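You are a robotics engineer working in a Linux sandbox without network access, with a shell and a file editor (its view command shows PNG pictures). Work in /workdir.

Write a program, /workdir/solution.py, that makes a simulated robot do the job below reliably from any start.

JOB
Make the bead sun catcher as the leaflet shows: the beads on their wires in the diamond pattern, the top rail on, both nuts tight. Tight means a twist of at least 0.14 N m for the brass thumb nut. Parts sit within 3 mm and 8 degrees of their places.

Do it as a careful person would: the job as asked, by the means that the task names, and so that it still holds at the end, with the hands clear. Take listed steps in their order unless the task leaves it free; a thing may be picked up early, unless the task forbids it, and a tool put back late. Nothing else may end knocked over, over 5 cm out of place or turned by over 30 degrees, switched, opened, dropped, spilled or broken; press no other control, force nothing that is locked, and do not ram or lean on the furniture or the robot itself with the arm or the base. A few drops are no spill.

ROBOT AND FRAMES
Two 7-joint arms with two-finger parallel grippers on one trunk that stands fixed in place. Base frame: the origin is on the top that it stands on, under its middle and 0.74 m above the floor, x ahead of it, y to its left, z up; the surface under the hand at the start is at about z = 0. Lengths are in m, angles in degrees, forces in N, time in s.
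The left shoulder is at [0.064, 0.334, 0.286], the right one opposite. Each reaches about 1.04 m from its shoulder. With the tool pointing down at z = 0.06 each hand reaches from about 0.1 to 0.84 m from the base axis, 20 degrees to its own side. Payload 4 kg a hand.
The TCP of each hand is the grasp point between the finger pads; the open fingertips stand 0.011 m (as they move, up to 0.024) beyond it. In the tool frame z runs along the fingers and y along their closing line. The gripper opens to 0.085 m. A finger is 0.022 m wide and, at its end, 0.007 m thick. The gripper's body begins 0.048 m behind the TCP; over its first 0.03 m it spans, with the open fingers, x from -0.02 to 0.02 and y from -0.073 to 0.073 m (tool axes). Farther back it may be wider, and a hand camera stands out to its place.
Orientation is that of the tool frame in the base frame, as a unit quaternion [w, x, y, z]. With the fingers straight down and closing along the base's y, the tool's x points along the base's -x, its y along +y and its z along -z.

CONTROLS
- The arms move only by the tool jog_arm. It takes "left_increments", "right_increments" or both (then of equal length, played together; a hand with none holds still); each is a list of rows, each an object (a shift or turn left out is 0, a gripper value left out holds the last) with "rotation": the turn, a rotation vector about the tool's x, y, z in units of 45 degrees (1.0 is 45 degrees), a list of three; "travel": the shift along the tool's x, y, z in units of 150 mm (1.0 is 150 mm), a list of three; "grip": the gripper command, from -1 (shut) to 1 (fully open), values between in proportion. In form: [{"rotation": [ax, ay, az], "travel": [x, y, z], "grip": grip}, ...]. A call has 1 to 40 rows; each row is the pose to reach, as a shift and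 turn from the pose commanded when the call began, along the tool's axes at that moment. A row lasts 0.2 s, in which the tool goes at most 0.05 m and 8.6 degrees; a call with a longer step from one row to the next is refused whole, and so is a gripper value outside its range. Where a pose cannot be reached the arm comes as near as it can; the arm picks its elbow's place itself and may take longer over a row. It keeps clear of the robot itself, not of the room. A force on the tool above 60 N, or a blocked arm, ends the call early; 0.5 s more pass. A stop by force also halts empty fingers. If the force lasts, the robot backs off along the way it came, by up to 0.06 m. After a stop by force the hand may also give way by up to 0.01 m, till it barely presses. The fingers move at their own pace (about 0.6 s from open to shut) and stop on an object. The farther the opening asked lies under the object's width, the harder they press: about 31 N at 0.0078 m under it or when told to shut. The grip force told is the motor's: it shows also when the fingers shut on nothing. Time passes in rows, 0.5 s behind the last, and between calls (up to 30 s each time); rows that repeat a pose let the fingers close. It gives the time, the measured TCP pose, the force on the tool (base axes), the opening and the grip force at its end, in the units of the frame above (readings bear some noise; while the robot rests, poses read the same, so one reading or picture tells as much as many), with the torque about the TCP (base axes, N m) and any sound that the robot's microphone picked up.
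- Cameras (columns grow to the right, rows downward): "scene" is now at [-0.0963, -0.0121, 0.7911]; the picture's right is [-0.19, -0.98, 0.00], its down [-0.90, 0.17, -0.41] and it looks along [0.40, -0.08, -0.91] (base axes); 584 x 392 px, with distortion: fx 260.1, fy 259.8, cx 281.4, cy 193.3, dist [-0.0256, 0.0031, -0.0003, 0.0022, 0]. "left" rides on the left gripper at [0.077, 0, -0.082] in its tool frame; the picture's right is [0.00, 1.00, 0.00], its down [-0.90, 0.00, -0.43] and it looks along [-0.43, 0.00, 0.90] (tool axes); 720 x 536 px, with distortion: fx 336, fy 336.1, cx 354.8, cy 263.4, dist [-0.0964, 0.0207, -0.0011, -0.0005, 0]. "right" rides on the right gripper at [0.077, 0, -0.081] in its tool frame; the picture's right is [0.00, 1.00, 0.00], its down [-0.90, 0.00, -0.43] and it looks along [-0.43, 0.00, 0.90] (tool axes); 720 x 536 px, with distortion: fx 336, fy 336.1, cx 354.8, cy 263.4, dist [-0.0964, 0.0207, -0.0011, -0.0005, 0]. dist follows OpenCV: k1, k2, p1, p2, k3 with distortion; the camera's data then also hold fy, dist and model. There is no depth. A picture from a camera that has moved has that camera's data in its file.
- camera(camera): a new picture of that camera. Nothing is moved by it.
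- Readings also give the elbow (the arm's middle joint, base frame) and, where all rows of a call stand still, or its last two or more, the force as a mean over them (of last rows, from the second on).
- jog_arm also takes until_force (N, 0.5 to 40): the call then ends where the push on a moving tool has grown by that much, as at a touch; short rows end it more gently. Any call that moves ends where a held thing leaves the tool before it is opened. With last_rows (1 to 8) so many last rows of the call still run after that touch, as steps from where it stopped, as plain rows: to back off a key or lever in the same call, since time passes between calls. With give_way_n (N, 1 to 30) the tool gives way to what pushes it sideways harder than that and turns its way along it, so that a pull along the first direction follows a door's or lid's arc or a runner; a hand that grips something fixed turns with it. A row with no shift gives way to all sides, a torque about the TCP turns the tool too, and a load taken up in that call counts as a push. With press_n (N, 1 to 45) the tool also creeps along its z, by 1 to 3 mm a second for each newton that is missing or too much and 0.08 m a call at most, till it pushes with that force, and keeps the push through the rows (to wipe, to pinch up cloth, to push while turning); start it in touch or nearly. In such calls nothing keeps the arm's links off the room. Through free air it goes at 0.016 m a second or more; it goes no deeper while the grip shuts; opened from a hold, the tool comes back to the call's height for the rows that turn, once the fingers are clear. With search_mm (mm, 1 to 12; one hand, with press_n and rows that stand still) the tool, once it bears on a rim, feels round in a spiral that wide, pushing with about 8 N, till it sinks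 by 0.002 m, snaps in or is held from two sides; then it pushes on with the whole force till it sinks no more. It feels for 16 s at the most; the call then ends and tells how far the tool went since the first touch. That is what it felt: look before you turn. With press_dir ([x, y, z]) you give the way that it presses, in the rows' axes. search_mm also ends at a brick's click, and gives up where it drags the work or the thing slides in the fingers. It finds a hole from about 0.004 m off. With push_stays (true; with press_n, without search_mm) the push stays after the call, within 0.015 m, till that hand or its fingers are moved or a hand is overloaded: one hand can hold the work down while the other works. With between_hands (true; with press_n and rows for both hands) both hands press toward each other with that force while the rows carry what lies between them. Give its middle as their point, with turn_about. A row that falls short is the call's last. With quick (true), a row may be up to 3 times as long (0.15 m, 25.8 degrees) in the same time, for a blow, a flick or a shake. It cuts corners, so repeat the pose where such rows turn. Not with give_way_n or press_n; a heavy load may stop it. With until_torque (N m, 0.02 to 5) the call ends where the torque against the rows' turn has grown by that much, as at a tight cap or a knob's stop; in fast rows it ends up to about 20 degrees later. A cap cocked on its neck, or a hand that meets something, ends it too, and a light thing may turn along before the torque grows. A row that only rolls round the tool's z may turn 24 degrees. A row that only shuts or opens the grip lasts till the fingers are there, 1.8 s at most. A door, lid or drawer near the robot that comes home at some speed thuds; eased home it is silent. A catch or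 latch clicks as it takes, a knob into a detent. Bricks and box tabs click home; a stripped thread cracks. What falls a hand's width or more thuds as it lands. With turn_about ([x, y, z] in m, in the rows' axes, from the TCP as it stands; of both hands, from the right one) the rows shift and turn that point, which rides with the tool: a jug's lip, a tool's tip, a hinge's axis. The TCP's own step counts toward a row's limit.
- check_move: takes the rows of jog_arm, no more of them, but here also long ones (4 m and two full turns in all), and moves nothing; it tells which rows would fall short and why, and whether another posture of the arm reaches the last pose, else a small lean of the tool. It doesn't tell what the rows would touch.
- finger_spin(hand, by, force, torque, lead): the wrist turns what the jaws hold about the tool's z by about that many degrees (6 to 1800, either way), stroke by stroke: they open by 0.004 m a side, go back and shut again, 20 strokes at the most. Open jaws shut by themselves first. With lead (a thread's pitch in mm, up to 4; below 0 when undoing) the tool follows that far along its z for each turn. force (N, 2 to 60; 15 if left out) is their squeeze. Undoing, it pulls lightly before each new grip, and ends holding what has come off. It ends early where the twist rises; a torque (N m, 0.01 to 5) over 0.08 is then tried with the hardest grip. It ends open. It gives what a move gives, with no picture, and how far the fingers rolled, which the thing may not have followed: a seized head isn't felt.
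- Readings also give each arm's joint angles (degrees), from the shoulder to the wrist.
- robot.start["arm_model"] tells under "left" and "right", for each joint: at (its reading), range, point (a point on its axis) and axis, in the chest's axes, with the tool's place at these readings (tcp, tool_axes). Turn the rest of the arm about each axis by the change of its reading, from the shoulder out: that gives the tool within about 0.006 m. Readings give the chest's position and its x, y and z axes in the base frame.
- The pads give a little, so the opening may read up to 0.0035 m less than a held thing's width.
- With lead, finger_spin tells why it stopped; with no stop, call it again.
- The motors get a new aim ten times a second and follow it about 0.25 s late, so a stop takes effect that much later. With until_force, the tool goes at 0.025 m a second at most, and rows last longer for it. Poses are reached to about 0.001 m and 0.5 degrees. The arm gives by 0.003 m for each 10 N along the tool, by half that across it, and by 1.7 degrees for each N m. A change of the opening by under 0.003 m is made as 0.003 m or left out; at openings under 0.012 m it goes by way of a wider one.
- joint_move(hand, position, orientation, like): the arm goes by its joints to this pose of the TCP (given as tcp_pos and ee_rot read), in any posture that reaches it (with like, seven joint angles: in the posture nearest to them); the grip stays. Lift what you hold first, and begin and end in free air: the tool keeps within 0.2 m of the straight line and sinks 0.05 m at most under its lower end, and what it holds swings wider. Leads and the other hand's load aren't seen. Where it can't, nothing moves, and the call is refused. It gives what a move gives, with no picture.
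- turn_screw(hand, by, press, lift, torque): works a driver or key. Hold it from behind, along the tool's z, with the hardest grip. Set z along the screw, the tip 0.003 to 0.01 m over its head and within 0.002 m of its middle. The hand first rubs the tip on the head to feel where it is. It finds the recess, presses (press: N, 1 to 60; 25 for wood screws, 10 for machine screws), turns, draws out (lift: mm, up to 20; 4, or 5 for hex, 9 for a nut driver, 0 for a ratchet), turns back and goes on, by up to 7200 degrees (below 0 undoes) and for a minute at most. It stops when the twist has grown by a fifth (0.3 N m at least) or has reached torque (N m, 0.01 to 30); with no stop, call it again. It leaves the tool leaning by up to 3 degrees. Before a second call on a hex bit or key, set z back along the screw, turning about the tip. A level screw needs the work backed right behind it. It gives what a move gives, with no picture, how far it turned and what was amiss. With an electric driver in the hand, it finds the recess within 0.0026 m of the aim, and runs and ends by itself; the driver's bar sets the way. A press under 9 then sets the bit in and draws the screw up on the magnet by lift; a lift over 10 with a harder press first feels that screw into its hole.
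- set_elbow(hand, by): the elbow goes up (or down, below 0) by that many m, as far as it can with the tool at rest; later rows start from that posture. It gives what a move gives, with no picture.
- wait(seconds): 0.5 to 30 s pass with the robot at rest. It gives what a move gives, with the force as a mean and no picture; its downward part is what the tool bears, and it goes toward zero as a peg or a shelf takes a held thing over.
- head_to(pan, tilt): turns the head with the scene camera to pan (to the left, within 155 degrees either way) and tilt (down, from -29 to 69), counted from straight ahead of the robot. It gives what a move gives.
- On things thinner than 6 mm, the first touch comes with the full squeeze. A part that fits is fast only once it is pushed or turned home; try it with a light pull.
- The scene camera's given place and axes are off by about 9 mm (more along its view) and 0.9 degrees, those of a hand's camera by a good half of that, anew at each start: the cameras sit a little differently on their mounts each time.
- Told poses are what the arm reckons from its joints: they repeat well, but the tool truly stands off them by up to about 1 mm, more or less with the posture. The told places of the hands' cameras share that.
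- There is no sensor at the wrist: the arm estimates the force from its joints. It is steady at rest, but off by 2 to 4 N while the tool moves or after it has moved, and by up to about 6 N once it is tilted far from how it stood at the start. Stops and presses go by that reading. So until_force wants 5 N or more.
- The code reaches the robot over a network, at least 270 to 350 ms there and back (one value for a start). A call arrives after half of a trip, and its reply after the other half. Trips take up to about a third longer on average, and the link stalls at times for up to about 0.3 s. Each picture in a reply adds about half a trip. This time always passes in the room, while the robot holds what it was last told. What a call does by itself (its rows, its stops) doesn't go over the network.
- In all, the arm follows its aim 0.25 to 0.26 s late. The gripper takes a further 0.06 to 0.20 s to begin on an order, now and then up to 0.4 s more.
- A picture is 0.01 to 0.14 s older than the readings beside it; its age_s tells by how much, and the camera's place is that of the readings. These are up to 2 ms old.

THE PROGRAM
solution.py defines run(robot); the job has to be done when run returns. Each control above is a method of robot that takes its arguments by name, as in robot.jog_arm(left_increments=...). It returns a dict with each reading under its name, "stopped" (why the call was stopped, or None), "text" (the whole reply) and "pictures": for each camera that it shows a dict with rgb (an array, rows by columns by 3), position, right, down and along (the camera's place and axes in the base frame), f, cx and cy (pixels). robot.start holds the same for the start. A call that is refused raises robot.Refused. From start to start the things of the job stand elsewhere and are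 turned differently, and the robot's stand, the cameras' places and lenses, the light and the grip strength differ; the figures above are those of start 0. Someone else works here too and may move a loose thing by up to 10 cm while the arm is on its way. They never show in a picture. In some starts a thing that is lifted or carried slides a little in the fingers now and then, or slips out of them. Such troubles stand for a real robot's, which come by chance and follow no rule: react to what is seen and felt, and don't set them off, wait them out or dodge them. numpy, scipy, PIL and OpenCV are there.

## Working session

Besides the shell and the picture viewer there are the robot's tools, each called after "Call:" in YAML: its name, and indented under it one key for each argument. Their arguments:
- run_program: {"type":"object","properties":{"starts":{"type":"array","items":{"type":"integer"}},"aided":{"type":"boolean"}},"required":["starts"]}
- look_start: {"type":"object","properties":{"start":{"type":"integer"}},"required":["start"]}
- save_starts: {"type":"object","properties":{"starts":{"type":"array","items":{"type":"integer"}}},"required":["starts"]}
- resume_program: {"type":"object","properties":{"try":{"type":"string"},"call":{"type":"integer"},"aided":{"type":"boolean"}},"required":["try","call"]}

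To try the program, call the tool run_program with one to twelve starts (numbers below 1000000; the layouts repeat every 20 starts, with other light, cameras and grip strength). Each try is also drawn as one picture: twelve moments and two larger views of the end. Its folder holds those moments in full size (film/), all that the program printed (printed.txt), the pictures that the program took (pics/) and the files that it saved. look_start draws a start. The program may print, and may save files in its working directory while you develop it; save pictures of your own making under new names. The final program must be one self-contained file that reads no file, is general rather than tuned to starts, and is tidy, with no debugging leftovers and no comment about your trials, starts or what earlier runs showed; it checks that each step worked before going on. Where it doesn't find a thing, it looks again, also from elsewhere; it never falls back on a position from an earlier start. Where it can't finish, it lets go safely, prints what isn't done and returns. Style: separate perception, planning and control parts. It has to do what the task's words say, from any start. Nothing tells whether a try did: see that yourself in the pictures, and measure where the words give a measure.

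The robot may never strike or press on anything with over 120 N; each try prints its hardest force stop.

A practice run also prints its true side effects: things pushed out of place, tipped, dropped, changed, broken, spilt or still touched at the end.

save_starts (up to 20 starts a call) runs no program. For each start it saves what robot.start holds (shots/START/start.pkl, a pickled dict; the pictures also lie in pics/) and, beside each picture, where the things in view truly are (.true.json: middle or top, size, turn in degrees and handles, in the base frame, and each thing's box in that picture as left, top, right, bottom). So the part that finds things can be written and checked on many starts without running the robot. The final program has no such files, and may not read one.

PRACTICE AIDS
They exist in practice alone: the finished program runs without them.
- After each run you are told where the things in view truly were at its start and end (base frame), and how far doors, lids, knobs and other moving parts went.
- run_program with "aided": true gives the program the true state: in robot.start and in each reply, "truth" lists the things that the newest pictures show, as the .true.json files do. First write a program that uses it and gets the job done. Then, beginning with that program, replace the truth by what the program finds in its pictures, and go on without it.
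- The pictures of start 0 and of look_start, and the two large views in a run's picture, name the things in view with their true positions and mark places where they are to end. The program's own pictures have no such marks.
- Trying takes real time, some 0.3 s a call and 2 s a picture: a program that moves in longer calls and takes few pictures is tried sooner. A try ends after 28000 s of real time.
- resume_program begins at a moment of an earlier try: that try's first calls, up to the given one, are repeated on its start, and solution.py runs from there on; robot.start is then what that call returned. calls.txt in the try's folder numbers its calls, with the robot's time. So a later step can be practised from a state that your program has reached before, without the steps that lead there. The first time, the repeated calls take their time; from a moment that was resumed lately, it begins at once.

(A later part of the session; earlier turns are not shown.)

```bash
cd /workdir; cat dev/geo.py dev/model.py
```

```text
import functools
import itertools

import cv2
import numpy as np
from scipy.optimize import least_squares
from scipy.spatial import ConvexHull
from scipy.spatial.transform import Rotation
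from devlog import note  # dev

# ======================================================================================
# Geometry
# ======================================================================================

UP = np.array([0.0, 0.0, 1.0])


def unit(v):
    return v / np.sqrt((v * v).sum(-1, keepdims=True))


def cross(a, b):
    return a[..., [1, 2, 0]] * b[..., [2, 0, 1]] - a[..., [2, 0, 1]] * b[..., [1, 2, 0]]


def turn(vector, degrees=1.0):
    """Rotation matrix about a vector, by its length times the given degrees."""
    return cv2.Rodrigues(np.radians(degrees) * np.asarray(vector, float))[0]


def angle_between(a, b):
    return np.degrees(np.arccos(np.clip(unit(a) @ unit(b), -1, 1)))


def heading(v):
    return np.degrees(np.arctan2(v[1], v[0]))


def level(degrees):
    """Horizontal unit vector with the given heading."""
    return np.array([np.cos(np.radians(degrees)), np.sin(np.radians(degrees)), 0.0])


def wrap(degrees):
    return (degrees + 180) % 360 - 180


class Pose:
    """A rigid motion: the place p and the axes R (columns) of a frame."""

    def __init__(self, p=(0, 0, 0), R=None):
        self.p = np.array(p, float)
        self.R = np.eye(3) if R is None else R

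    def __call__(self, points):
        return np.asarray(points) @ self.R.T + self.p

    def __matmul__(self, other):
        return Pose(self(other.p), self.R @ other.R)

    def inverse(self):
        return Pose(-self.R.T @ self.p, self.R.T)

    def shifted(self, shift):
        return Pose(self.p + shift, self.R)

    @property
    def axis(self):
        return self.R[:, 2]


def along(place, axis):
    """Pose of a round thing whose z lies along the axis."""
    z = unit(np.asarray(axis, float))
    y = unit(np.cross(z, [1, 0, 0] if abs(z[2]) > 0.7 else -UP))
    return Pose(place, np.stack([np.cross(y, z), y, z], 1))


def ring(radius, z, count=24, x=0.0):
    a = np.arange(count) * 2 * np.pi / count
    return np.stack([x + radius * np.cos(a), radius * np.sin(a), np.full(count, z)], 1)


class Convex:
    """A convex body, kept as its corners and as its faces' planes."""

    def __init__(self, points):
        self.points = np.asarray(points, float)
        self.hull = ConvexHull(self.points)
        self.planes = np.unique(self.hull.equations.round(6), axis=0)
        self.middle = (self.points.min(0) + self.points.max(0)) / 2
        self.radius = np.linalg.norm(self.points - self.middle, axis=1).max()

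    def coarse(self):
        return np.vstack([self.points, self.surface(0.03)])

    def distance(self, points):
        """How far the points lie outside the body, at the least."""
        return (points @ self.planes[:, :3].T + self.planes[:, 3]).max(1)

    def hides(self, eye, points, margin):
        """Which points lie behind the body, grown by the margin, as seen from the eye."""
        rays = points - eye
        to_middle = self.middle - eye
        aside = np.linalg.norm(np.cross(unit(rays), to_middle), axis=1)
        near = aside < self.radius + margin
        if near.any():
            rate = rays[near] @ self.planes[:, :3].T
            gap = margin - (self.planes[:, :3] @ eye + self.planes[:, 3])
            when = gap / np.where(np.abs(rate) < 1e-12, 1e-12, rate)
            enter = np.where(rate < 0, when, 0).max(1)
            near[near] = enter < np.where(rate >= 0, when, 1).min(1).clip(max=1)
        return near

    def surface(self, spacing):
        """Points spread over the body's surface."""
        points = []
        for corners in self.points[self.hull.simplices]:
            n = int(np.linalg.norm(corners - np.roll(corners, 1, 0), axis=1).max() / spacing) + 1
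            i, j = np.tril_indices(n + 1)
            points.append(np.stack([n - i, i - j, j], 1) @ corners / n)
        points = np.vstack(points)
        return points[np.unique(np.round(points / spacing), axis=0, return_index=True)[1]]


def box(xs, ys, zs):
    return Convex(list(itertools.product(xs, ys, zs)))


def lathe(profile, count=24, x=0.0):
    """A round body from (z, radius) pairs."""
    return Convex(np.vstack([ring(radius, z, count, x) for z, radius in profile]))
from geo import *  # dev

# ======================================================================================
# The kit and the hand (lengths in m; a part's origin is its middle, its z the bore)
# ======================================================================================

ROWS = (("blue", "white", "red", "white", "blue"),
        ("white", "red", "yellow", "red", "white"),
        ("blue", "white", "red", "white", "blue"))
WIRES = (-0.058, -0.029, 0.0, 0.029, 0.058)
POSTS = (-0.098, 0.098)
MAT_TOP, REST_HEIGHT = 0.010, 0.007
BASE_HEIGHT, WIRE_LENGTH, POST_LENGTH = 0.024, 0.079, 0.092
BEAD_HEIGHT, SPACER_HEIGHT, RAIL_HEIGHT, NUT_HEIGHT = 0.022, 0.068, 0.012, 0.016


class Mark:
    """A closed line on a face: a hole's rim (dark inside) or the face's own border."""

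    def __init__(self, points, normal, hole):
        self.points, self.normal, self.hole = points, np.array(normal, float), hole


class Shape:
    def __init__(self, name, bodies, marks):
        self.name, self.bodies, self.marks = name, bodies, marks
        self.points = np.vstack([body.points for body in bodies])
        self.radius = np.linalg.norm(self.points, axis=1).max()
        self.skin = np.vstack([body.surface(0.004) for body in bodies])


def end_marks(z, rim, bore, chamfer, x=0.0):
    """The marks of a bored end face; it faces the way of z's sign."""
    side = np.sign(z)
    marks = [Mark(ring(bore, z - side * chamfer, 16, x), side * UP, True)]
    return marks + ([Mark(ring(rim, z), side * UP, False)] if rim else [])


def face_mark(xs, ys, z):
    corners = [(xs[0], ys[0], z), (xs[1], ys[0], z), (xs[1], ys[1], z), (xs[0], ys[1], z)]
    return Mark(np.array(corners), np.sign(z + 1e-9) * UP, False)


def bead_shape():
    half, radius, flat, bore = BEAD_HEIGHT / 2, 0.012, 0.0082, 0.0022
    body = lathe([(half * h, radius - (radius - flat) * h * h) for h in np.linspace(-1, 1, 7)])
    return Shape("bead", [body], end_marks(half, flat, bore, 0.001) + end_marks(-half, flat, bore, 0.001))


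def spacer_shape():
    half, radius, flat, bore, bevel = SPACER_HEIGHT / 2, 0.0109, 0.0101, 0.0035, 0.0008
    body = lathe([(-half, flat), (bevel - half, radius), (half - bevel, radius), (half, flat)])
    return Shape("spacer", [body], end_marks(half, flat, bore, 0.001) + end_marks(-half, flat, bore, 0.001))


def nut_shape():
    """A knurled head on a narrower collar."""
    half, head, collar, under, bore, bevel = NUT_HEIGHT / 2, 0.0108, 0.0067, -0.0018, 0.0033, 0.0005
    bodies = [lathe([(under, head - bevel), (under + bevel, head), (half - bevel, head), (half, head - bevel)]),
              lathe([(-half, collar - bevel / 2), (bevel / 2 - half, collar), (under, collar)])]
    marks = end_marks(half, head - bevel, bore, bevel) + end_marks(-half, collar - bevel / 2, bore, bevel)
    return Shape("nut", bodies, marks)


def rail_shape():
    xs, ys, half = (-0.115, 0.115), (-0.014, 0.014), RAIL_HEIGHT / 2
    marks = []
    for z in (-half, half):
        marks.append(face_mark(xs, ys, z))
        for x in WIRES + POSTS:
            marks += end_marks(z, 0, 0.0036 if x in POSTS else 0.0025, 0, x)
    return Shape("rail", [box(xs, ys, (-half, half))], marks)


def base_shape():
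    """A block with five wires and two threaded posts. Its origin is the middle of its top face."""
    half, bevel, wire, post = np.array([0.12, 0.036, BASE_HEIGHT / 2]), 0.003, 0.0015, 0.0028
    corner = half - bevel + bevel * unit(np.array(list(itertools.product((0, 1), repeat=3))[1:]))
    bodies = [Convex(np.vstack([corner * signs for signs in itertools.product((-1, 1), repeat=3)]) - half * UP)]
    bodies += [lathe([(0, wire), (WIRE_LENGTH - 0.003, wire), (WIRE_LENGTH, 0.0003)], 10, x) for x in WIRES]
    bodies += [lathe([(0, post), (POST_LENGTH - 0.002, post), (POST_LENGTH, post - 0.001)], 12, x) for x in POSTS]
    return Shape("base", bodies, [])


def mat_shape():
    """The mat and the two rests on it. Its origin is the middle of its top, its y points to the robot."""
    xs, ys = (-0.31, 0.31), (-0.14, 0.14)
    rests = [box((x - 0.0045, x + 0.0045), (0.0655, 0.1145), (0, REST_HEIGHT)) for x in (-0.057, 0.057)]
    return Shape("mat", [box(xs, ys, (-MAT_TOP, 0))] + rests, [face_mark(xs, ys, 0.0)])


def leaflet_shape():
    """A tent card. Its origin is the middle of its near foot, its y points to the robot."""
    profile = ((0, 0), (-0.13, 0.267), (-0.26, 0))
    return Shape("leaflet", [Convex([(x, y, z) for x in (-0.21, 0.21) for y, z in profile])], [])


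BEAD, SPACER, NUT = bead_shape(), spacer_shape(), nut_shape()
RAIL, BASE, MAT, LEAFLET = rail_shape(), base_shape(), mat_shape(), leaflet_shape()

MAX_OPENING = 0.085
PAD_HALF_WIDTH = 0.011
CAMERA_MOUNT = Pose([0.077, 0, -0.0818], turn([0, 1, 0], -25.49) @ turn(UP, 90))


def fingertip(opening):
    """How far the fingertips stand beyond the TCP."""
    return np.sqrt(0.0575 ** 2 - (opening / 2 - 0.0057) ** 2) - 0.033


def finger_bodies(opening, travel=0.0):
    """The fingers in the tool frame, with the room they sweep in closing by the travel."""
    tip, face, bodies = fingertip(opening), opening / 2, []
    reach = fingertip(opening - travel)
    for side in (-1, 1):
        pad = [(face, reach), (face + 0.0075, reach), (face + 0.012, tip - 0.02),
               (face + 0.018, tip - 0.038), (face, tip - 0.038)]
        link = [(face, tip - 0.038), (face + 0.022, tip - 0.032), (0.073, -0.07), (0.07, -0.095), (0.008, -0.075)]
        for outline, half in ((pad, PAD_HALF_WIDTH), (link, 0.0195)):
            bodies.append(Convex([(x, side * y, z) for x in (-half, half) for y, z in outline]))
    return bodies


HAND_BODIES = [box((-0.03, 0.03), (-0.04, 0.04), (-0.09, -0.062)),
               lathe([(-0.36, 0.048), (-0.145, 0.048), (-0.085, 0.04)], 12),
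               box((-0.063, -0.03), (-0.024, 0.024), (-0.125, -0.085)),
               box((0.03, 0.094), (-0.032, 0.032), (-0.175, -0.14)),
               box((0.03, 0.1), (-0.016, 0.016), (-0.12, -0.074))]
ARM_FOOT = lathe([(0, 0.052), (0.36, 0.052)])
TRUNK_BODIES = [lathe([(0, 0.055), (0.045, 0.055)]), lathe([(0, 0.05), (0.12, 0.05)]), lathe([(0, 0.02), (0.7, 0.02)])]
```

```bash
cd /workdir; cat dev/percep.py
```

```text
from model import *  # dev

# ======================================================================================
# Perception: pictures
# ======================================================================================

WORK_AREA = ((0.03, 0.60), (-0.58, 0.60))
# hue range (degrees) and least chroma in the plane (log R/G, log G/B)
HUES = {"red": (-25, 24, 0.42), "orange": (42, 68, 0.8), "gold": (66, 100, 0.55), "green": (115, 175, 0.35),
        "blue": (205, 265, 0.33), "wood": (42, 80, 0.24), "brown": (10, 62, 0.26)}


def in_work_area(points):
    (x0, x1), (y0, y1) = WORK_AREA
    return (points[..., 0] > x0) & (points[..., 0] < x1) & (points[..., 1] > y0) & (points[..., 1] < y1)


def disc(radius):
    return cv2.getStructuringElement(cv2.MORPH_ELLIPSE, (2 * radius + 1, 2 * radius + 1))


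def sample(image, uv, interpolation=cv2.INTER_LINEAR):
    uv = np.asarray(uv, np.float32)
    flat = uv.reshape(len(uv), -1, 2)
    values = cv2.remap(image, flat, None, interpolation, borderMode=cv2.BORDER_REPLICATE)
    return values.reshape(uv.shape[:-1] + image.shape[2:])


class Camera:
    """A hand's camera: its lens, its place on the hand and its colour cast."""

    def __init__(self, picture):
        self.focal = np.array([picture["f"], picture.get("fy", picture["f"])], float)
        self.centre = np.array([picture["cx"], picture["cy"]], float)
        self.dist = np.array(picture.get("dist", np.zeros(5)), float)
        self.height, self.width = picture["rgb"].shape[:2]
        self.mount = CAMERA_MOUNT
        self.casts = []
        u, v = np.meshgrid(np.arange(0, self.width + 8, 8.0), np.arange(0, self.height + 8, 8.0))
        coarse = self.directions(np.stack([u, v], -1).reshape(-1, 2)).reshape(u.shape + (3,))
        pixels = np.stack(np.meshgrid(np.arange(self.width), np.arange(self.height)), -1)
        self.rays = sample(coarse.astype(np.float32), pixels / 8)

    def pixels(self, points):
        """Where points, given in the camera's frame, show."""
        k1, k2, p1, p2, k3 = self.dist
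        xy = points[..., :2] / np.maximum(points[..., 2:], 1e-3)
        x, y = xy[..., 0], xy[..., 1]
        r2 = np.minimum(x * x + y * y, 4)
        radial = 1 + r2 * (k1 + r2 * (k2 + r2 * k3))
        bent = np.stack([x * radial + 2 * p1 * x * y + p2 * (r2 + 2 * x * x),
                         y * radial + p1 * (r2 + 2 * y * y) + 2 * p2 * x * y], -1)
        return bent * self.focal + self.centre

    def directions(self, uv):
        rays = np.c_[(uv - self.centre) / self.focal, np.ones(len(uv))]
        for _ in range(12):
            rays[:, :2] += (uv - self.pixels(rays)) / self.focal
        return rays


class View:
    """One picture of a hand's camera, sorted into colours."""

    def __init__(self, camera, rgb, tool, opening):
        self.camera, self.tool = camera, tool
        self.fingers = finger_bodies(opening) + HAND_BODIES[:1]
        free = self.clear_of(()) > 0
        ground = free & in_work_area(self.ground(MAT_TOP))
        ground = ground if ground.sum() > 1000 else free
        image = cv2.GaussianBlur(rgb.astype(np.float32), (0, 0), 0.6)
        typical = np.median(image[ground][::7], axis=0)
        if len(camera.casts) < 4:
            camera.casts.append(np.median(np.log((image[ground][::7] + 4) / (image[ground][::7, 1:2] + 4)), axis=0))
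        image /= (np.exp(np.median(camera.casts, axis=0)) * typical[1]).astype(np.float32)
        self.light = image.mean(2)
        r, g, b = cv2.split(2 * np.sqrt(image + 0.1))
        self.features = cv2.merge([(r + g + b) / 3, 1.3 * (r - g), 1.3 * (g - b)])
        r, g, b = cv2.split(np.log(cv2.GaussianBlur(image, (0, 0), 0.8) + 0.06))
        self.tint = cv2.merge([r - g, g - b])
        self.masks = self._colour_masks()

    def clear_of(self, parts):
        """Mask of the pixels that show neither the fingers nor the parts."""
        mask = np.ones((self.camera.height, self.camera.width), np.uint8)
        for bodies, pose in [(self.fingers, self.tool)] + [(part.shape.bodies, part.pose) for part in parts]:
            for body in bodies:
                points = (self.pose.inverse() @ pose)(body.points if body.radius < 0.04 else body.coarse)
                uv = self.camera.pixels(points[points[:, 2] > 0.02])
                if len(uv):
                    cv2.fillConvexPoly(mask, cv2.convexHull(uv.clip(-3000, 3000).astype(np.int32)), 0)
        return cv2.erode(mask, disc(3))

    def _colour_masks(self):
        chroma, hue = cv2.cartToPolar(self.tint[..., 0], self.tint[..., 1], angleInDegrees=True)
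        masks = {name: ((hue - low) % 360 < high - low) & (chroma > least) for name, (low, high, least) in HUES.items()}
        small = cv2.morphologyEx(cv2.blur(self.light, (4, 4))[::4, ::4], cv2.MORPH_CLOSE, disc(2))
        around = cv2.resize(cv2.morphologyEx(small, cv2.MORPH_OPEN, disc(11)), self.light.shape[::-1])
        masks["wood"] &= (chroma < 0.95) & (self.light > 0.55)
        masks["brown"] &= (chroma < 0.95) & (self.light < 1.15) & (self.light > 0.1)
        masks["white"] = (chroma < 0.24) & (self.light > 1.22 * np.maximum(around, 0.7))
        masks["plain"] = chroma < 0.17
        return {name: mask.astype(np.uint8) for name, mask in masks.items()}

    @property
    def pose(self):
        return self.tool @ self.camera.mount

    def project(self, points):
        return self.camera.pixels(self.pose.inverse()(points))

    def inside(self, uv, border=2):
        return ((uv > border) & (uv < np.array([self.camera.width, self.camera.height]) - 1 - border)).all(-1)

    def ground(self, z, uv=None):
        """Where the pixels' rays (by default all of them) meet the level z."""
        pose = self.pose
        rays = (self.camera.rays if uv is None else self.camera.directions(uv)) @ pose.R.T.astype(np.float32)
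        return rays * (np.float32(z - pose.p[2]) / np.minimum(rays[..., 2:], -1e-3)) + pose.p.astype(np.float32)

    def scale(self, points):
        """Pixels per metre at the points."""
        return self.camera.focal[0] / np.maximum(self.pose.inverse()(points)[..., 2], 0.02)

    def sees(self, points, others=()):
        """Which points are in the picture and behind neither the fingers nor the other parts."""
        eye = self.pose.p
        seen = self.inside(self.project(points))
        for bodies, pose in [(self.fingers, self.tool)] + [(part.shape.bodies, part.pose) for part in others]:
            if seen.any():
                back = pose.inverse()
                for body in bodies:
                    seen &= ~body.hides(back(eye), back(points), 0.0008)
        return seen


# ======================================================================================
# Perception: fitting a shape to the edges in pictures
# ======================================================================================

class Part:
    """A thing of the kit, where it is believed to be."""

    def __init__(self, shape, colour, pose, score=0.0):
        self.shape, self.colour, self.pose, self.score = shape, colour, pose, score
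        self.close_looks = 0

    def at(self, pose, score=0.0):
        return Part(self.shape, self.colour, pose, score)

    @property
    def tone(self):
        return "gold" if self.colour == "yellow" else self.colour

    @property  # dev
    def name(self):  # dev
        return f"{self.colour} bead" if self.shape is BEAD else self.shape.name  # dev


def walk(points, uv, spacing):
    """Even steps along a closed line: the points, their pixels and the outward normals there."""
    ends, steps = np.roll(points, -1, 0), np.roll(uv, -1, 0) - uv
    lengths = np.linalg.norm(steps, axis=1) + 1e-9
    total = np.r_[0, np.cumsum(lengths)]
    count = int(np.clip(total[-1] / spacing, 8, 160))
    stations = (np.arange(count) + 0.5) * total[-1] / count
    k = np.searchsorted(total, stations) - 1
    share = ((stations - total[k]) / lengths[k])[:, None]
    winding = np.sign(np.sum(uv[:, 0] * steps[:, 1] - uv[:, 1] * steps[:, 0]))
    return points[k] + share * (ends[k] - points[k]), winding * steps[k, ::-1] * [1, -1] / lengths[k, None]


OUTLINE, BORDER, HOLE = range(3)


def contour(part, view, others):
    """The part's visible lines: points in the world, their normals in the picture, their kinds."""
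    to_camera = view.pose.inverse() @ part.pose
    eye = to_camera.inverse().p
    if to_camera.p[2] < 0.02:
        return np.zeros((0, 3)), np.zeros((0, 2)), np.zeros(0, int)
    lines = []
    for body in part.shape.bodies:
        seen = to_camera(body.points)
        flat = seen[:, :2] / np.maximum(seen[:, 2:], 0.01) * view.camera.focal
        hull = cv2.convexHull(flat.astype(np.float32), returnPoints=False)[:, 0]
        lines.append(walk(body.points[hull], flat[hull], 3) + (OUTLINE, body))
    for mark in part.shape.marks:
        if mark.normal @ unit(eye - mark.points.mean(0)) > (0.35 if mark.hole else 0.15):
            seen = to_camera(mark.points)
            flat = seen[:, :2] / np.maximum(seen[:, 2:], 0.01) * view.camera.focal
            lines.append(walk(mark.points, flat, 3 if mark.hole else 5) + (HOLE if mark.hole else BORDER, None))
    points, normals = (np.vstack([line[k] for line in lines]) for k in (0, 1))
    kinds = np.concatenate([np.full(len(line[0]), line[2]) for line in lines])
    keep = view.sees(part.pose(points), others)
    if len(part.shape.bodies) > 1:
        for body in part.shape.bodies:
            foreign = np.concatenate([np.full(len(line[0]), line[3] is not body) for line in lines])
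            keep &= ~(foreign & body.hides(eye, points, -0.0006))
    return part.pose(points[keep]), normals[keep], kinds[keep]


def edge_evidence(part, view, others, reach):
    """Across each visible line: where edges lie, how likely each is the part's, and how the line follows the pose."""
    points, normals, kinds = contour(part, view, others)
    if len(points) < 6:
        return None
    uv = view.project(points)
    offsets = np.arange(-reach - 2, reach + 2.1, 0.5)
    track = uv[:, None] + offsets[:, None] * normals[:, None]
    sideways = normals[:, None, ::-1] * [1, -1]
    profile = sum(sample(view.features, track + k * sideways) for k in (-1, 0, 1)) / 3
    slope = profile[:, 2:] - profile[:, :-2]
    strength = np.linalg.norm(slope, axis=2)
    before, here, after = strength[:, 2:-4], strength[:, 3:-3], strength[:, 4:-2]
    where = offsets[4:-4] + 0.25 * np.clip((after - before) / np.maximum(2 * here - before - after, 1e-6), -1, 1)
    likely = (here >= before) * (here > after) * here ** 2 / (here ** 2 + 0.07 ** 2)
    own = sample(view.masks[part.tone], track, cv2.INTER_NEAREST)
    likely[kinds == OUTLINE] *= (0.55 + 0.45 * own[:, :-8] - 0.25 * own[:, 8:] * own[:, :-8])[kinds == OUTLINE]
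    likely[kinds == HOLE] *= slope[kinds == HOLE, 3:-3, 0] > 0
    pull = np.stack([((view.project(points + 1e-4 * e) - uv) * normals).sum(1) / 1e-4 for e in np.eye(3)], 1)
    return where, likely, np.c_[pull, np.cross(points - part.pose.p, pull)]


def pose_change(old, new, axes=np.eye(3)):
    return np.r_[(new.p - old.p) @ axes, cv2.Rodrigues(new.R @ old.R.T)[0][:, 0] @ axes]


def stepped(pose, step):
    return Pose(pose.p + step[:3], turn(np.degrees(step[3:])) @ pose.R)


def snap_to_edges(evidence, prior, gone, reach):
    """The step that brings the lines onto their likeliest edges, and how well they then agree (0 to 1)."""
    where, likely, jacobian = (np.vstack(column) for column in zip(*evidence))
    step, rows = np.zeros(len(gone)), np.arange(len(where))
    for blur in np.geomspace(reach * 0.7, max(reach * 0.2, 0.6), 5):
        weights = likely * np.exp(-0.5 * ((where - (jacobian @ step)[:, None]) / blur) ** 2)
        best = weights.argmax(1)
        weight = weights[rows, best]
        weighted = jacobian.T * weight / (1 + blur) ** 2
        step = np.linalg.solve(weighted @ jacobian + prior, weighted @ where[rows, best] - prior @ gone)
    return step, weight.sum() / (len(weight) + 4)


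def fit(part, views, shift, tilt, others=(), reach=4, axes=np.eye(3)):
    """Move the part onto its edges in the views. It may go by about shift (m) and tilt (degrees) along the axes."""
    frame = np.kron(np.eye(2), axes)
    prior = frame @ np.diag(1 / np.r_[shift, np.radians(tilt)] ** 2) @ frame.T
    start = part.pose
    others = [other for other in others if other is not part]
    for wide in (reach, max(reach / 2, 2), 2):
        evidence = [edges for edges in (edge_evidence(part, view, others, wide) for view in views) if edges]
        if not evidence:
            return part.at(part.pose)
        step, score = snap_to_edges(evidence, prior, pose_change(start, part.pose), wide)
        part = part.at(stepped(part.pose, step), score)
    return part
```

```bash
cd /workdir; cat dev/detect.py
```

```text
from percep import *  # dev

# ======================================================================================
# Perception: finding things
# ======================================================================================

BEAD_COLOURS = ("red", "blue", "white", "yellow", "green", "orange")


def fill_holes(mask, largest):
    count, labels, stats, _ = cv2.connectedComponentsWithStats(1 - mask, connectivity=4)
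    return mask | (stats[:, cv2.CC_STAT_AREA] < largest)[labels]


def patches(view, tone):
    return fill_holes(cv2.morphologyEx(view.masks[tone], cv2.MORPH_CLOSE, disc(4 if tone == "brown" else 1)), 900)


def spots(view, mask, least, most):
    """Pixels at the middle of the mask's patches that are between two radii (m) thick."""
    depth = cv2.GaussianBlur(cv2.distanceTransform(mask, cv2.DIST_L2, 5), (0, 0), 1.0)
    rows, columns = np.nonzero((depth >= cv2.dilate(depth, disc(5))) & (depth > 2.5))
    if not len(rows):
        return []
    uv, thick = np.c_[columns, rows].astype(float), depth[rows, columns] + 0.5
    ground = view.ground(0.018, uv)
    radius = thick / view.scale(ground)
    good = in_work_area(ground) & (radius > least) & (radius < most)
    kept = []
    for k in sorted(np.flatnonzero(good), key=lambda k: -thick[k]):
        if all(np.linalg.norm(uv[k] - uv[j]) > 1.3 * thick[j] for j in kept):
            kept.append(k)
    return list(uv[kept])


def showing(part, view, others):
    """The share of the part that is in view, and pixels spread over that share."""
    points = part.pose(part.shape.skin[::max(1, len(part.shape.skin) // 150)] * 0.75)
    seen = view.sees(points, [other for other in others if other is not part])
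    return seen.mean(), view.project(points[seen])


def fill(part, view, others=()):
    """The shares of the part's outline that are in view, and of that, that show the part's colour."""
    shown, uv = showing(part, view, others)
    return shown, sample(view.masks[part.tone], uv, cv2.INTER_NEAREST).mean() if shown else 0.0


def right_gold(part, views, others):
    """False for a nut that shows the yellow bead's greener hue, and for a yellow bead that doesn't."""
    if part.tone != "gold":
        return True
    greenest = 0
    for view in views:
        shown, uv = showing(part, view, others)
        tints = sample(view.tint, uv)[sample(view.masks["gold"], uv, cv2.INTER_NEAREST) > 0] if shown > 0.3 else []
        if len(tints) > 15:
            greenest = max(greenest, np.percentile(tints @ [-2, 1], 80))
    return (greenest > 0.75) == (part.shape is BEAD)


def bead_sightings(view):
    """(colour, pixel of the middle) of the beads that plainly stand upright in the view."""
    sightings = []
    for colour in BEAD_COLOURS:
        for uv in spots(view, patches(view, Part(BEAD, colour, None).tone), 0.006, 0.016):
            bead = Part(BEAD, colour, Pose(view.ground(0.018, uv[None])[0]))
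            bead = fit(bead, [view], (0.02, 0.02, 0.01), (1, 1, 1), reach=6)
            shown, coloured = fill(bead, view)
            if bead.score > 0.55 and shown > 0.95 and coloured > 0.6:
                sightings.append((colour, view.project(bead.pose.p)))
    return sightings


def calibrate(views):
    """Find how the cameras sit on the hands, from beads that show in several views; False if too few do."""
    cameras = list({id(view.camera): view.camera for view in views}.values())
    seen = [(k, colour, uv) for k, view in enumerate(views) for colour, uv in bead_sightings(view)]
    if len(seen) < 10:
        return False
    view_of = np.array([k for k, _, _ in seen])
    colours = np.array([colour for _, colour, _ in seen])
    rays = np.array([unit(views[k].camera.directions(uv[None])[0]) for k, _, uv in seen])

    def sight_lines(x):
        for camera, error in zip(cameras, x.reshape(-1, 6)):
            camera.mount = CAMERA_MOUNT @ Pose(error[:3] * 0.005, turn(error[3:], 0.5))
        poses = [view.pose for view in views]
        eyes, turns = np.array([pose.p for pose in poses]), np.array([pose.R for pose in poses])
        return eyes[view_of], np.einsum("nij,nj->ni", turns[view_of], rays)

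    def on_level(eyes, ways, z):
        return (eyes + ways * ((z - eyes[:, 2]) / ways[:, 2])[:, None])[:, :2]

    levels = (BEAD_HEIGHT / 2, MAT_TOP + BEAD_HEIGHT / 2)
    first, second = np.nonzero((colours[:, None] == colours) & (view_of[:, None] < view_of))

    def gaps(x):
        eyes, ways = sight_lines(x)
        places = np.array([on_level(eyes, ways, z) for z in levels])
        return places[:, first] - places[:, second]

    x = np.zeros(6 * len(cameras))
    for gate in (0.03, 0.018, 0.01, 0.005, 0.003):
        sizes = np.linalg.norm(gaps(x), axis=2)
        pairs = np.flatnonzero(sizes.min(0) < gate)
        floor = sizes.argmin(0)[pairs] if gate < 0.015 else np.ones(len(pairs), int)
        x = least_squares(lambda x: np.r_[gaps(x)[floor, pairs].ravel() / (gate / 3), x], x, loss="soft_l1").x
    return (np.linalg.norm(gaps(x), axis=2).min(0) < 0.003).sum() >= 20


CELL = 0.002
GRID = np.stack(np.meshgrid(np.arange(*WORK_AREA[0], CELL), np.arange(*WORK_AREA[1], CELL), indexing="ij"), -1)


def from_above(views, z, layer, others=()):
    """A layer of each view laid on the level z of the work area; NaN where the view doesn't show it."""
    points = np.dstack([GRID, np.full(GRID.shape[:2], z)])
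    maps = []
    for view in views:
        clear = view.clear_of(others)
        uv = view.project(points)
        steep = unit(view.pose.p - points)[..., 2] > 0.55
        seen = view.inside(uv) & steep & (sample(clear, uv, cv2.INTER_NEAREST) > 0)
        maps.append(np.where(seen, sample(layer(view).astype(np.float32), uv), np.nan))
    return np.array(maps)


def mean_seen(maps):
    return np.nansum(maps, 0) / np.maximum(np.isfinite(maps).sum(0), 1)


def rectangles(evidence, pattern, extent, yaws, count=1):
    """The best places (score, pose) of a pattern(along, across) in a map, apart from each other."""
    steps = np.arange(-round(extent / CELL), round(extent / CELL) + 1) * CELL
    offsets = np.stack(np.meshgrid(steps, steps, indexing="ij"), -1)
    scores = []
    for yaw in yaws:
        kernel = pattern(offsets @ level(yaw)[:2], offsets @ level(yaw + 90)[:2]).astype(np.float32)
        scores.append(cv2.filter2D(evidence.astype(np.float32), -1, kernel / kernel.clip(0).sum(),
                                   borderType=cv2.BORDER_CONSTANT))
    best, turned = np.max(scores, 0), np.argmax(scores, 0)
    found = []
    for _ in range(count):
        cell = np.unravel_index(best.argmax(), best.shape)
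        found.append((best[cell], Pose(np.r_[GRID[cell], 0], turn(UP, yaws[turned[cell]]))))
        best[np.linalg.norm(GRID - GRID[cell], axis=2) < 0.04] = -1
    return found


def plank(shape):
    """The pattern of a shape's first body: wood inside, none around."""
    length, width = shape.bodies[0].points.max(0)[:2]

    def pattern(a, b):
        within = (np.abs(a) < length) & (np.abs(b) < width)
        return within - 1.0 * (~within & (np.abs(a) < length + 0.03) & (np.abs(b) < width + 0.012))
    return pattern


def wood_map(views, z, others):
    return mean_seen(2 * from_above(views, z, lambda view: view.masks["wood"], others) - 1)


def find_mat(views):
    """The mat, by its thin pale border."""
    length, width = MAT.bodies[0].points.max(0)[:2] - 0.001
    ridges = mean_seen(from_above(
        views, MAT_TOP, lambda view: np.clip(cv2.morphologyEx(view.light, cv2.MORPH_TOPHAT, disc(3)) / 0.3, 0, 1)))
    border = lambda a, b: np.exp(-0.5 * (np.maximum(np.abs(a) - length, np.abs(b) - width) / 0.0025) ** 2)
    (score, pose), = rectangles(ridges, border, 0.35, np.arange(80, 100.1, 0.5))
    return Part(MAT, "plain", pose.shifted(MAT_TOP * UP), score)


def find_base(views, others=()):
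    top = MAT_TOP + BASE_HEIGHT
    (_, pose), = rectangles(wood_map(views, top, others), plank(BASE), 0.16, np.arange(0, 180, 3))
    base = Part(BASE, "wood", pose.shifted(top * UP))
    base = fit(base, views, (0.02, 0.02, 0.0005), (0.1, 0.1, 5), others, reach=12)
    return fit(base, views, (0.02, 0.02, 0.002), (1, 1, 5), others)


def find_rail(views, mat, others):
    rails = []
    for top in (RAIL_HEIGHT, MAT_TOP + REST_HEIGHT + RAIL_HEIGHT):
        for score, pose in rectangles(wood_map(views, top, others), plank(RAIL), 0.15, np.arange(0, 180, 3), 3):
            if score > 0.2 and belongs_here(mat, pose.p):
                rail = Part(RAIL, "wood", pose.shifted((top - RAIL_HEIGHT / 2) * UP))
                rail = fit(rail, views, (0.02, 0.02, 0.01), (2, 6, 6), others, reach=12, axes=pose.R)
                rails.append(fit(rail, views, (0.02, 0.02, 0.01), (6, 6, 6), others, reach=6))
    return [rested(rail, views, others) for rail in best_first(rails)[:1] if rail.score > 0.5]


def find_leaflet(views, mat):
    """The leaflet, by the pale margin along its foot beyond the mat."""
    shade = mean_seen(from_above(views, 0.0, lambda view: np.log(view.light + 0.05)))
    past = -mat.pose.inverse()(np.dstack([GRID, np.zeros(GRID.shape[:2])]))[..., 1] - MAT.points[:, 1].max()
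    evidence = np.clip(shade - np.median(shade[(past > 0.005) & (past < 0.02)]), -0.1, 0.35) * (past > 0.005)
    length = LEAFLET.points[:, 0].max()
    margin = lambda a, b: (np.abs(a) < length + 0.02) * (np.abs(b) < 0.012) * np.where((b < 0) & (np.abs(a) < length), 1, -1)
    (score, pose), = rectangles(evidence, margin, 0.25, np.arange(70, 110.1, 1))
    return Part(LEAFLET, "white", pose, score)


def floor_at(mat, points):
    local = mat.pose.inverse()(points)
    return np.where((np.abs(local[..., :2]) < MAT.points.max(0)[:2]).all(-1), MAT_TOP, 0.0)


def nearest_floor(height):
    """The height of the table, the mat or the base's top, whichever is nearest."""
    return min((0.0, MAT_TOP, MAT_TOP + BASE_HEIGHT), key=lambda floor: abs(floor - height))


def floors_under(view, uv, mat, others):
    """The heights of what a small part at the pixel may rest on."""
    floors = [floor_at(mat, view.ground(0.018, uv[None])[0])]
    for base in (other for other in others if other.shape is BASE):
        x, y, _ = np.abs(base.pose.inverse()(view.ground(base.pose.p[2] + 0.01, uv[None])[0]))
        if x < BASE.points[:, 0].max() and 0.008 < y < BASE.points[:, 1].max():
            floors.append(base.pose.p[2])
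    return floors


def beyond_mat(mat, point):
    return (np.abs(mat.pose.inverse()(point)[:2]) - MAT.points.max(0)[:2]).max()


def belongs_here(mat, point):
    """Whether a place is near enough to the mat for a part of this kit."""
    return beyond_mat(mat, point) < 0.18


def resting_ways(shape):
    """(axis, height of the middle) of the ways in which a small part can rest on a level top."""
    if shape is BEAD:
        return [(UP, BEAD_HEIGHT / 2)] + [(level(yaw), 0.012) for yaw in range(0, 180, 30)]
    lying = [(level(yaw) + rise * UP, height) for yaw in range(0, 360, 40) for rise, height in ((0, 0.011), (0.55, 0.01))]
    return [(UP, NUT_HEIGHT / 2), (-UP, NUT_HEIGHT / 2)] + lying


def settle(part, views, others, reach, rise=0.004):
    """Fit a part that rests on something; rise is how unsure its height is."""
    if abs(part.pose.axis[2]) > 0.96 and part.shape is not RAIL:
        upright = along(part.pose.p, np.sign(part.pose.axis[2]) * UP)
        return fit(part.at(upright), views, (0.02, 0.02, rise), (0.3, 0.3, 0.01), others, reach)
    return fit(part, views, (0.02, 0.02, rise), (6, 6, 6), others, reach)


def resting_pose(part):
    """The part's pose put right onto the level top under it; None if it doesn't seem to rest on one."""
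    pose = part.pose
    if abs(pose.axis[2]) > 0.997 and abs(pose.R[2, 0]) < 0.021:
        pose = Pose(pose.p, turn(np.degrees(np.cross(pose.axis, np.sign(pose.axis[2]) * UP))) @ pose.R)
    elif part.shape is RAIL:
        return None
    foot = pose(part.shape.points)[:, 2].min()
    gap = foot - nearest_floor(foot)
    return pose.shifted(-gap * UP) if abs(gap) < 0.004 else None


def rested(part, views, others):
    """The part fitted anew at the height of what it rests on, which is surer than a height from pictures."""
    pose = resting_pose(part)
    if not pose:
        return part
    return part.at(fit(part.at(pose), views, (0.01, 0.01, 1e-5), (0.01, 0.01, 2), others, reach=3).pose, part.score)


def best_first(parts):
    return sorted(parts, key=lambda part: -part.score)


def small_part_guesses(view, floor, colour, uv, others):
    """The beads or nuts that a round patch might be, each fitted to the view."""
    def at_pixel(uv, height):
        return view.ground(floor + height, uv[None])[0]

    middles = [at_pixel(uv, BEAD_HEIGHT / 2)] + [at_pixel(uv, BEAD_HEIGHT) - BEAD_HEIGHT / 2 * UP] * (colour == "white")
    reach = int(np.clip(0.003 * view.scale(middles[0]), 4, 9))
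    round_one = best_first(settle(Part(BEAD, colour, Pose(p)), [view], others, reach, 0.002) for p in middles)[0]
    if round_one.score < 0.2:
        return []
    kinds = [(BEAD, colour, view.project(round_one.pose.p))] + [(NUT, "gold", uv)] * (colour == "yellow")
    return [settle(Part(shape, paint, along(at_pixel(pixel, height), axis)), [view], others, reach, 0.002)
            for shape, paint, pixel in kinds for axis, height in resting_ways(shape)]


def spacer_guesses(view, mat, pixels, others):
    """The standing, leaning or lying spacers that a long patch might be, each fitted to the view."""
    flat = view.ground(0.011, pixels)
    way = np.linalg.svd(flat - flat.mean(0), full_matrices=False)[2][0]
    order = np.argsort(flat @ way)
    if np.ptp(flat @ way) > 0.25:
        return []
    poses = []
    for end, inward in ((order[:len(order) // 6 + 1], way), (order[-len(order) // 6:], -way)):
        floor = floor_at(mat, flat[end].mean(0))
        foot = view.ground(floor + 0.008, pixels[end]).mean(0) - 0.004 * inward
        to_eye = view.pose.p - foot
        upward = unit(to_eye - (to_eye @ inward) * inward)
        for rise in np.radians([0, 25, 50, 75]):
            axis = np.cos(rise) * inward + np.sin(rise) * upward
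            poses.append(along(foot + SPACER_HEIGHT / 2 * axis, axis))
        poses.append(along(view.ground(floor + 0.004, pixels[end]).mean(0) + (SPACER_HEIGHT / 2 - 0.004) * UP, UP))
    rough = best_first(settle(Part(SPACER, "brown", pose), [view], others, 12) for pose in poses)
    return [settle(spacer, [view], others, 5) for spacer in rough[:6]]


def agreement(part, views, others):
    """How much of the part's colour shows where it should (1 is enough), and in how many views it should."""
    shares = np.array([fill(part, view, others) for view in views])
    weights = shares[:, 0] * (shares[:, 0] > 0.5)
    enough = 0.22 if part.colour == "white" else 0.5
    return weights @ shares[:, 1] / max(weights.sum(), 1e-6) / enough, weights.sum()


def shows(part, views, others):
    """Whether a fitted part's edges and its colour together tell that it is there."""
    return part.score > 0.26 and part.score + 0.2 * agreement(part, views, others)[0] > 0.44


def discover(views, mat, known):
    """The beads, spacers and nuts in the views that aren't among the known parts."""
    found, doubtful = [], []

    def admit(part, least_score, least_colour, least_views):
        others = known + found
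        colour, weight = agreement(part, views, others)
        apart = all(np.linalg.norm(part.pose.p - other.pose.p) > 0.015 for other in others)
        good = part.score > least_score and colour > least_colour and weight > least_views
        if good and apart and belongs_here(mat, part.pose.p):
            found.append(rested(part, views, others))
        return good

    def consider(guesses):
        guesses = best_first(part for part in guesses if part.score > 0.25)
        guesses = [part for shape in (BEAD, SPACER, NUT) for part in [g for g in guesses if g.shape is shape][:3]]
        guesses = [part for part in guesses if right_gold(part, views, known + found)]
        if len(views) > 1:
            guesses = [settle(part, views, known + found, 9) if part.shape is SPACER else part for part in guesses]
            guesses = [settle(part, views, known + found, 5) for part in guesses]
        for part in best_first(guesses)[:1]:
            if not admit(part, 0.48 if len(views) == 1 else 0.36 if part.shape is SPACER else 0.42, 1, 0):
                doubtful.append(part)

    for colour in ("red", "blue", "green", "orange", "yellow", "brown", "white"):
        for view in views:
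            mask = patches(view, "gold" if colour == "yellow" else colour) & view.clear_of(known + found)
            if colour == "brown":
                mask = cv2.morphologyEx(mask, cv2.MORPH_OPEN, disc(3))
                labels = cv2.connectedComponents(mask)[1]
                for label in {labels[int(v), int(u)] for u, v in spots(view, mask, 0.005, 0.016)}:
                    consider(spacer_guesses(view, mat, np.argwhere(labels == label)[::3, ::-1].astype(float), known + found))
            else:
                for uv in spots(view, mask, 0.0045, 0.016):
                    if belongs_here(mat, view.ground(0.018, uv[None])[0]):
                        consider(guess for floor in floors_under(view, uv, mat, known)
                                 for guess in small_part_guesses(view, floor, colour, uv, known + found))
    for part in best_first(doubtful):
        admit(part, 0.3, 1.25, 1.5)
    return found


def remeasure(part, view, mat, others):
    """A bead, spacer or nut fitted to a close view; where in doubt, all that it might be are tried."""
    seen = settle(part, [view], others, 8, 0.0005)
    doubtful = part.tone == "gold" or abs(seen.pose.axis[2]) < 0.96 or seen.score < 0.5
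    if part.shape is SPACER or seen.score < 0.2 or not doubtful:
        return seen
    colour = "yellow" if part.shape is NUT else part.colour
    uv = view.project(seen.pose.p)
    guesses = [guess for floor in floors_under(view, uv, mat, others) for guess in small_part_guesses(view, floor, colour, uv, others)]
    guesses = best_first(guess for guess in guesses if right_gold(guess, [view], others))
    guesses = best_first(settle(guess, [view], others, 4, 0.0005) for guess in guesses[:4])
    to_beat = seen.score + 0.05 if right_gold(seen, [view], others) else 0
    return guesses[0] if guesses and guesses[0].score > to_beat else seen


def remeasure_rail(rail, view, others):
    """The rail fitted to a close view, also as if it had slid by one or two of its holes."""
    guesses = [fit(rail.at(rail.pose.shifted(x * rail.pose.R[:, 0])), [view], (0.005, 0.005, 0.001), (2, 2, 2), others, reach=8)
               for x in WIRES]
    note("rail guesses", [g.score for g in guesses])  # dev
    return max(guesses, key=lambda guess: guess.score - 0.5 * np.linalg.norm(guess.pose.p - rail.pose.p))


def measure_held(part, view):
    """The part between the fingers as the view shows it, or None. It may have slid or swung on the pads."""
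    reach = 10 if part.shape is BEAD else 14
    swing = 2 if part.shape is RAIL else 6
    options = dict(shift=(0.004, 0.001, 0.004), tilt=(1, max(swing, 3), 1), axes=view.tool.R)
    seen = fit(fit(part, [view], reach=reach, **options), [view], **options)
    if seen.score < 0.5:
        pinch = view.tool @ Pose([0, 0, 0.017])
        changes = [Pose([x, 0, z], turn([0, 2.5 * swing, 0], k)) for k in range(-7, 8)
                   for x, z in ((0, 0), (-0.006, 0), (0.006, 0), (0, -0.006), (0, 0.006))]
        guesses = (part.at(pinch @ change @ pinch.inverse() @ part.pose) for change in changes)
        other = fit(best_first(fit(guess, [view], reach=reach, **options) for guess in guesses)[0], [view], **options)
        seen = other if other.score > seen.score + 0.1 else seen
    return seen if seen.score > 0.3 else None


def refine_mounts(views, parts):
    """Adjust the cameras' mounts and the parts' places together, on all their edges."""
    cameras = list({id(view.camera): view.camera for view in views}.values())
    mounts = [camera.mount for camera in cameras]
    for wide in (5, 3, 2):
        sigmas = [np.r_[[0.003] * 3, np.radians([0.4] * 3)]] * len(cameras)
        sigmas += [np.r_[[0.0002] * 3, np.radians([0.04] * 3)]] * len(views)
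        gone = [pose_change(mount, camera.mount, mount.R) for mount, camera in zip(mounts, cameras)] + [np.zeros(6)] * len(views)
        for part in parts:
            flat = part.shape is not RAIL and abs(part.pose.axis[2]) > 0.9994 and resting_pose(part)
            sigmas.append(np.r_[0.02, 0.02, 0.0002, np.radians([0.1, 0.1, 1])] if flat else np.r_[[0.01] * 3, [0.05] * 3])
            gone.append(pose_change(flat or part.pose, part.pose))
        evidence = []
        for (k, view), (j, part) in itertools.product(enumerate(views), enumerate(parts)):
            edges = edge_evidence(part, view, [other for other in parts if other is not part], wide)
            if edges:
                where, likely, own = edges
                pulls, twists = own[:, :3], own[:, 3:] + np.cross(part.pose.p - view.pose.p, own[:, :3])
                jacobian = np.zeros((len(own), len(sigmas), 6), np.float32)
                jacobian[:, cameras.index(view.camera)] = -np.c_[pulls @ view.pose.R, twists @ view.pose.R]
                jacobian[:, len(cameras) + k] = jacobian[:, cameras.index(view.camera)]
                jacobian[:, len(cameras) + len(views) + j] = own
                evidence.append((where, likely * 0.2, jacobian.reshape(len(own), -1)))
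        steps = snap_to_edges(evidence, np.diag(np.concatenate(sigmas) ** -2), np.concatenate(gone), wide)[0].reshape(-1, 6)
        for camera, step in zip(cameras, steps):
            camera.mount = camera.mount @ Pose(step[:3], turn(np.degrees(step[3:])))
        for part, step in zip(parts, steps[-len(parts):]):
            part.pose = stepped(part.pose, step)


def find_clutter(views, mat, known):
    """Cells of the table beside the mat that hold something foreign."""
    coloured = lambda view: 1 - view.masks["plain"]
    cells = mean_seen(from_above(views, 0.01, coloured, known)) > 0.6
    beside = np.abs(mat.pose.inverse()(np.dstack([GRID, np.zeros(GRID.shape[:2])]))[..., 0]) > MAT.points[:, 0].max() + 0.08
    return GRID[cv2.morphologyEx((cells & beside).astype(np.uint8), cv2.MORPH_OPEN, disc(2)) > 0]
```

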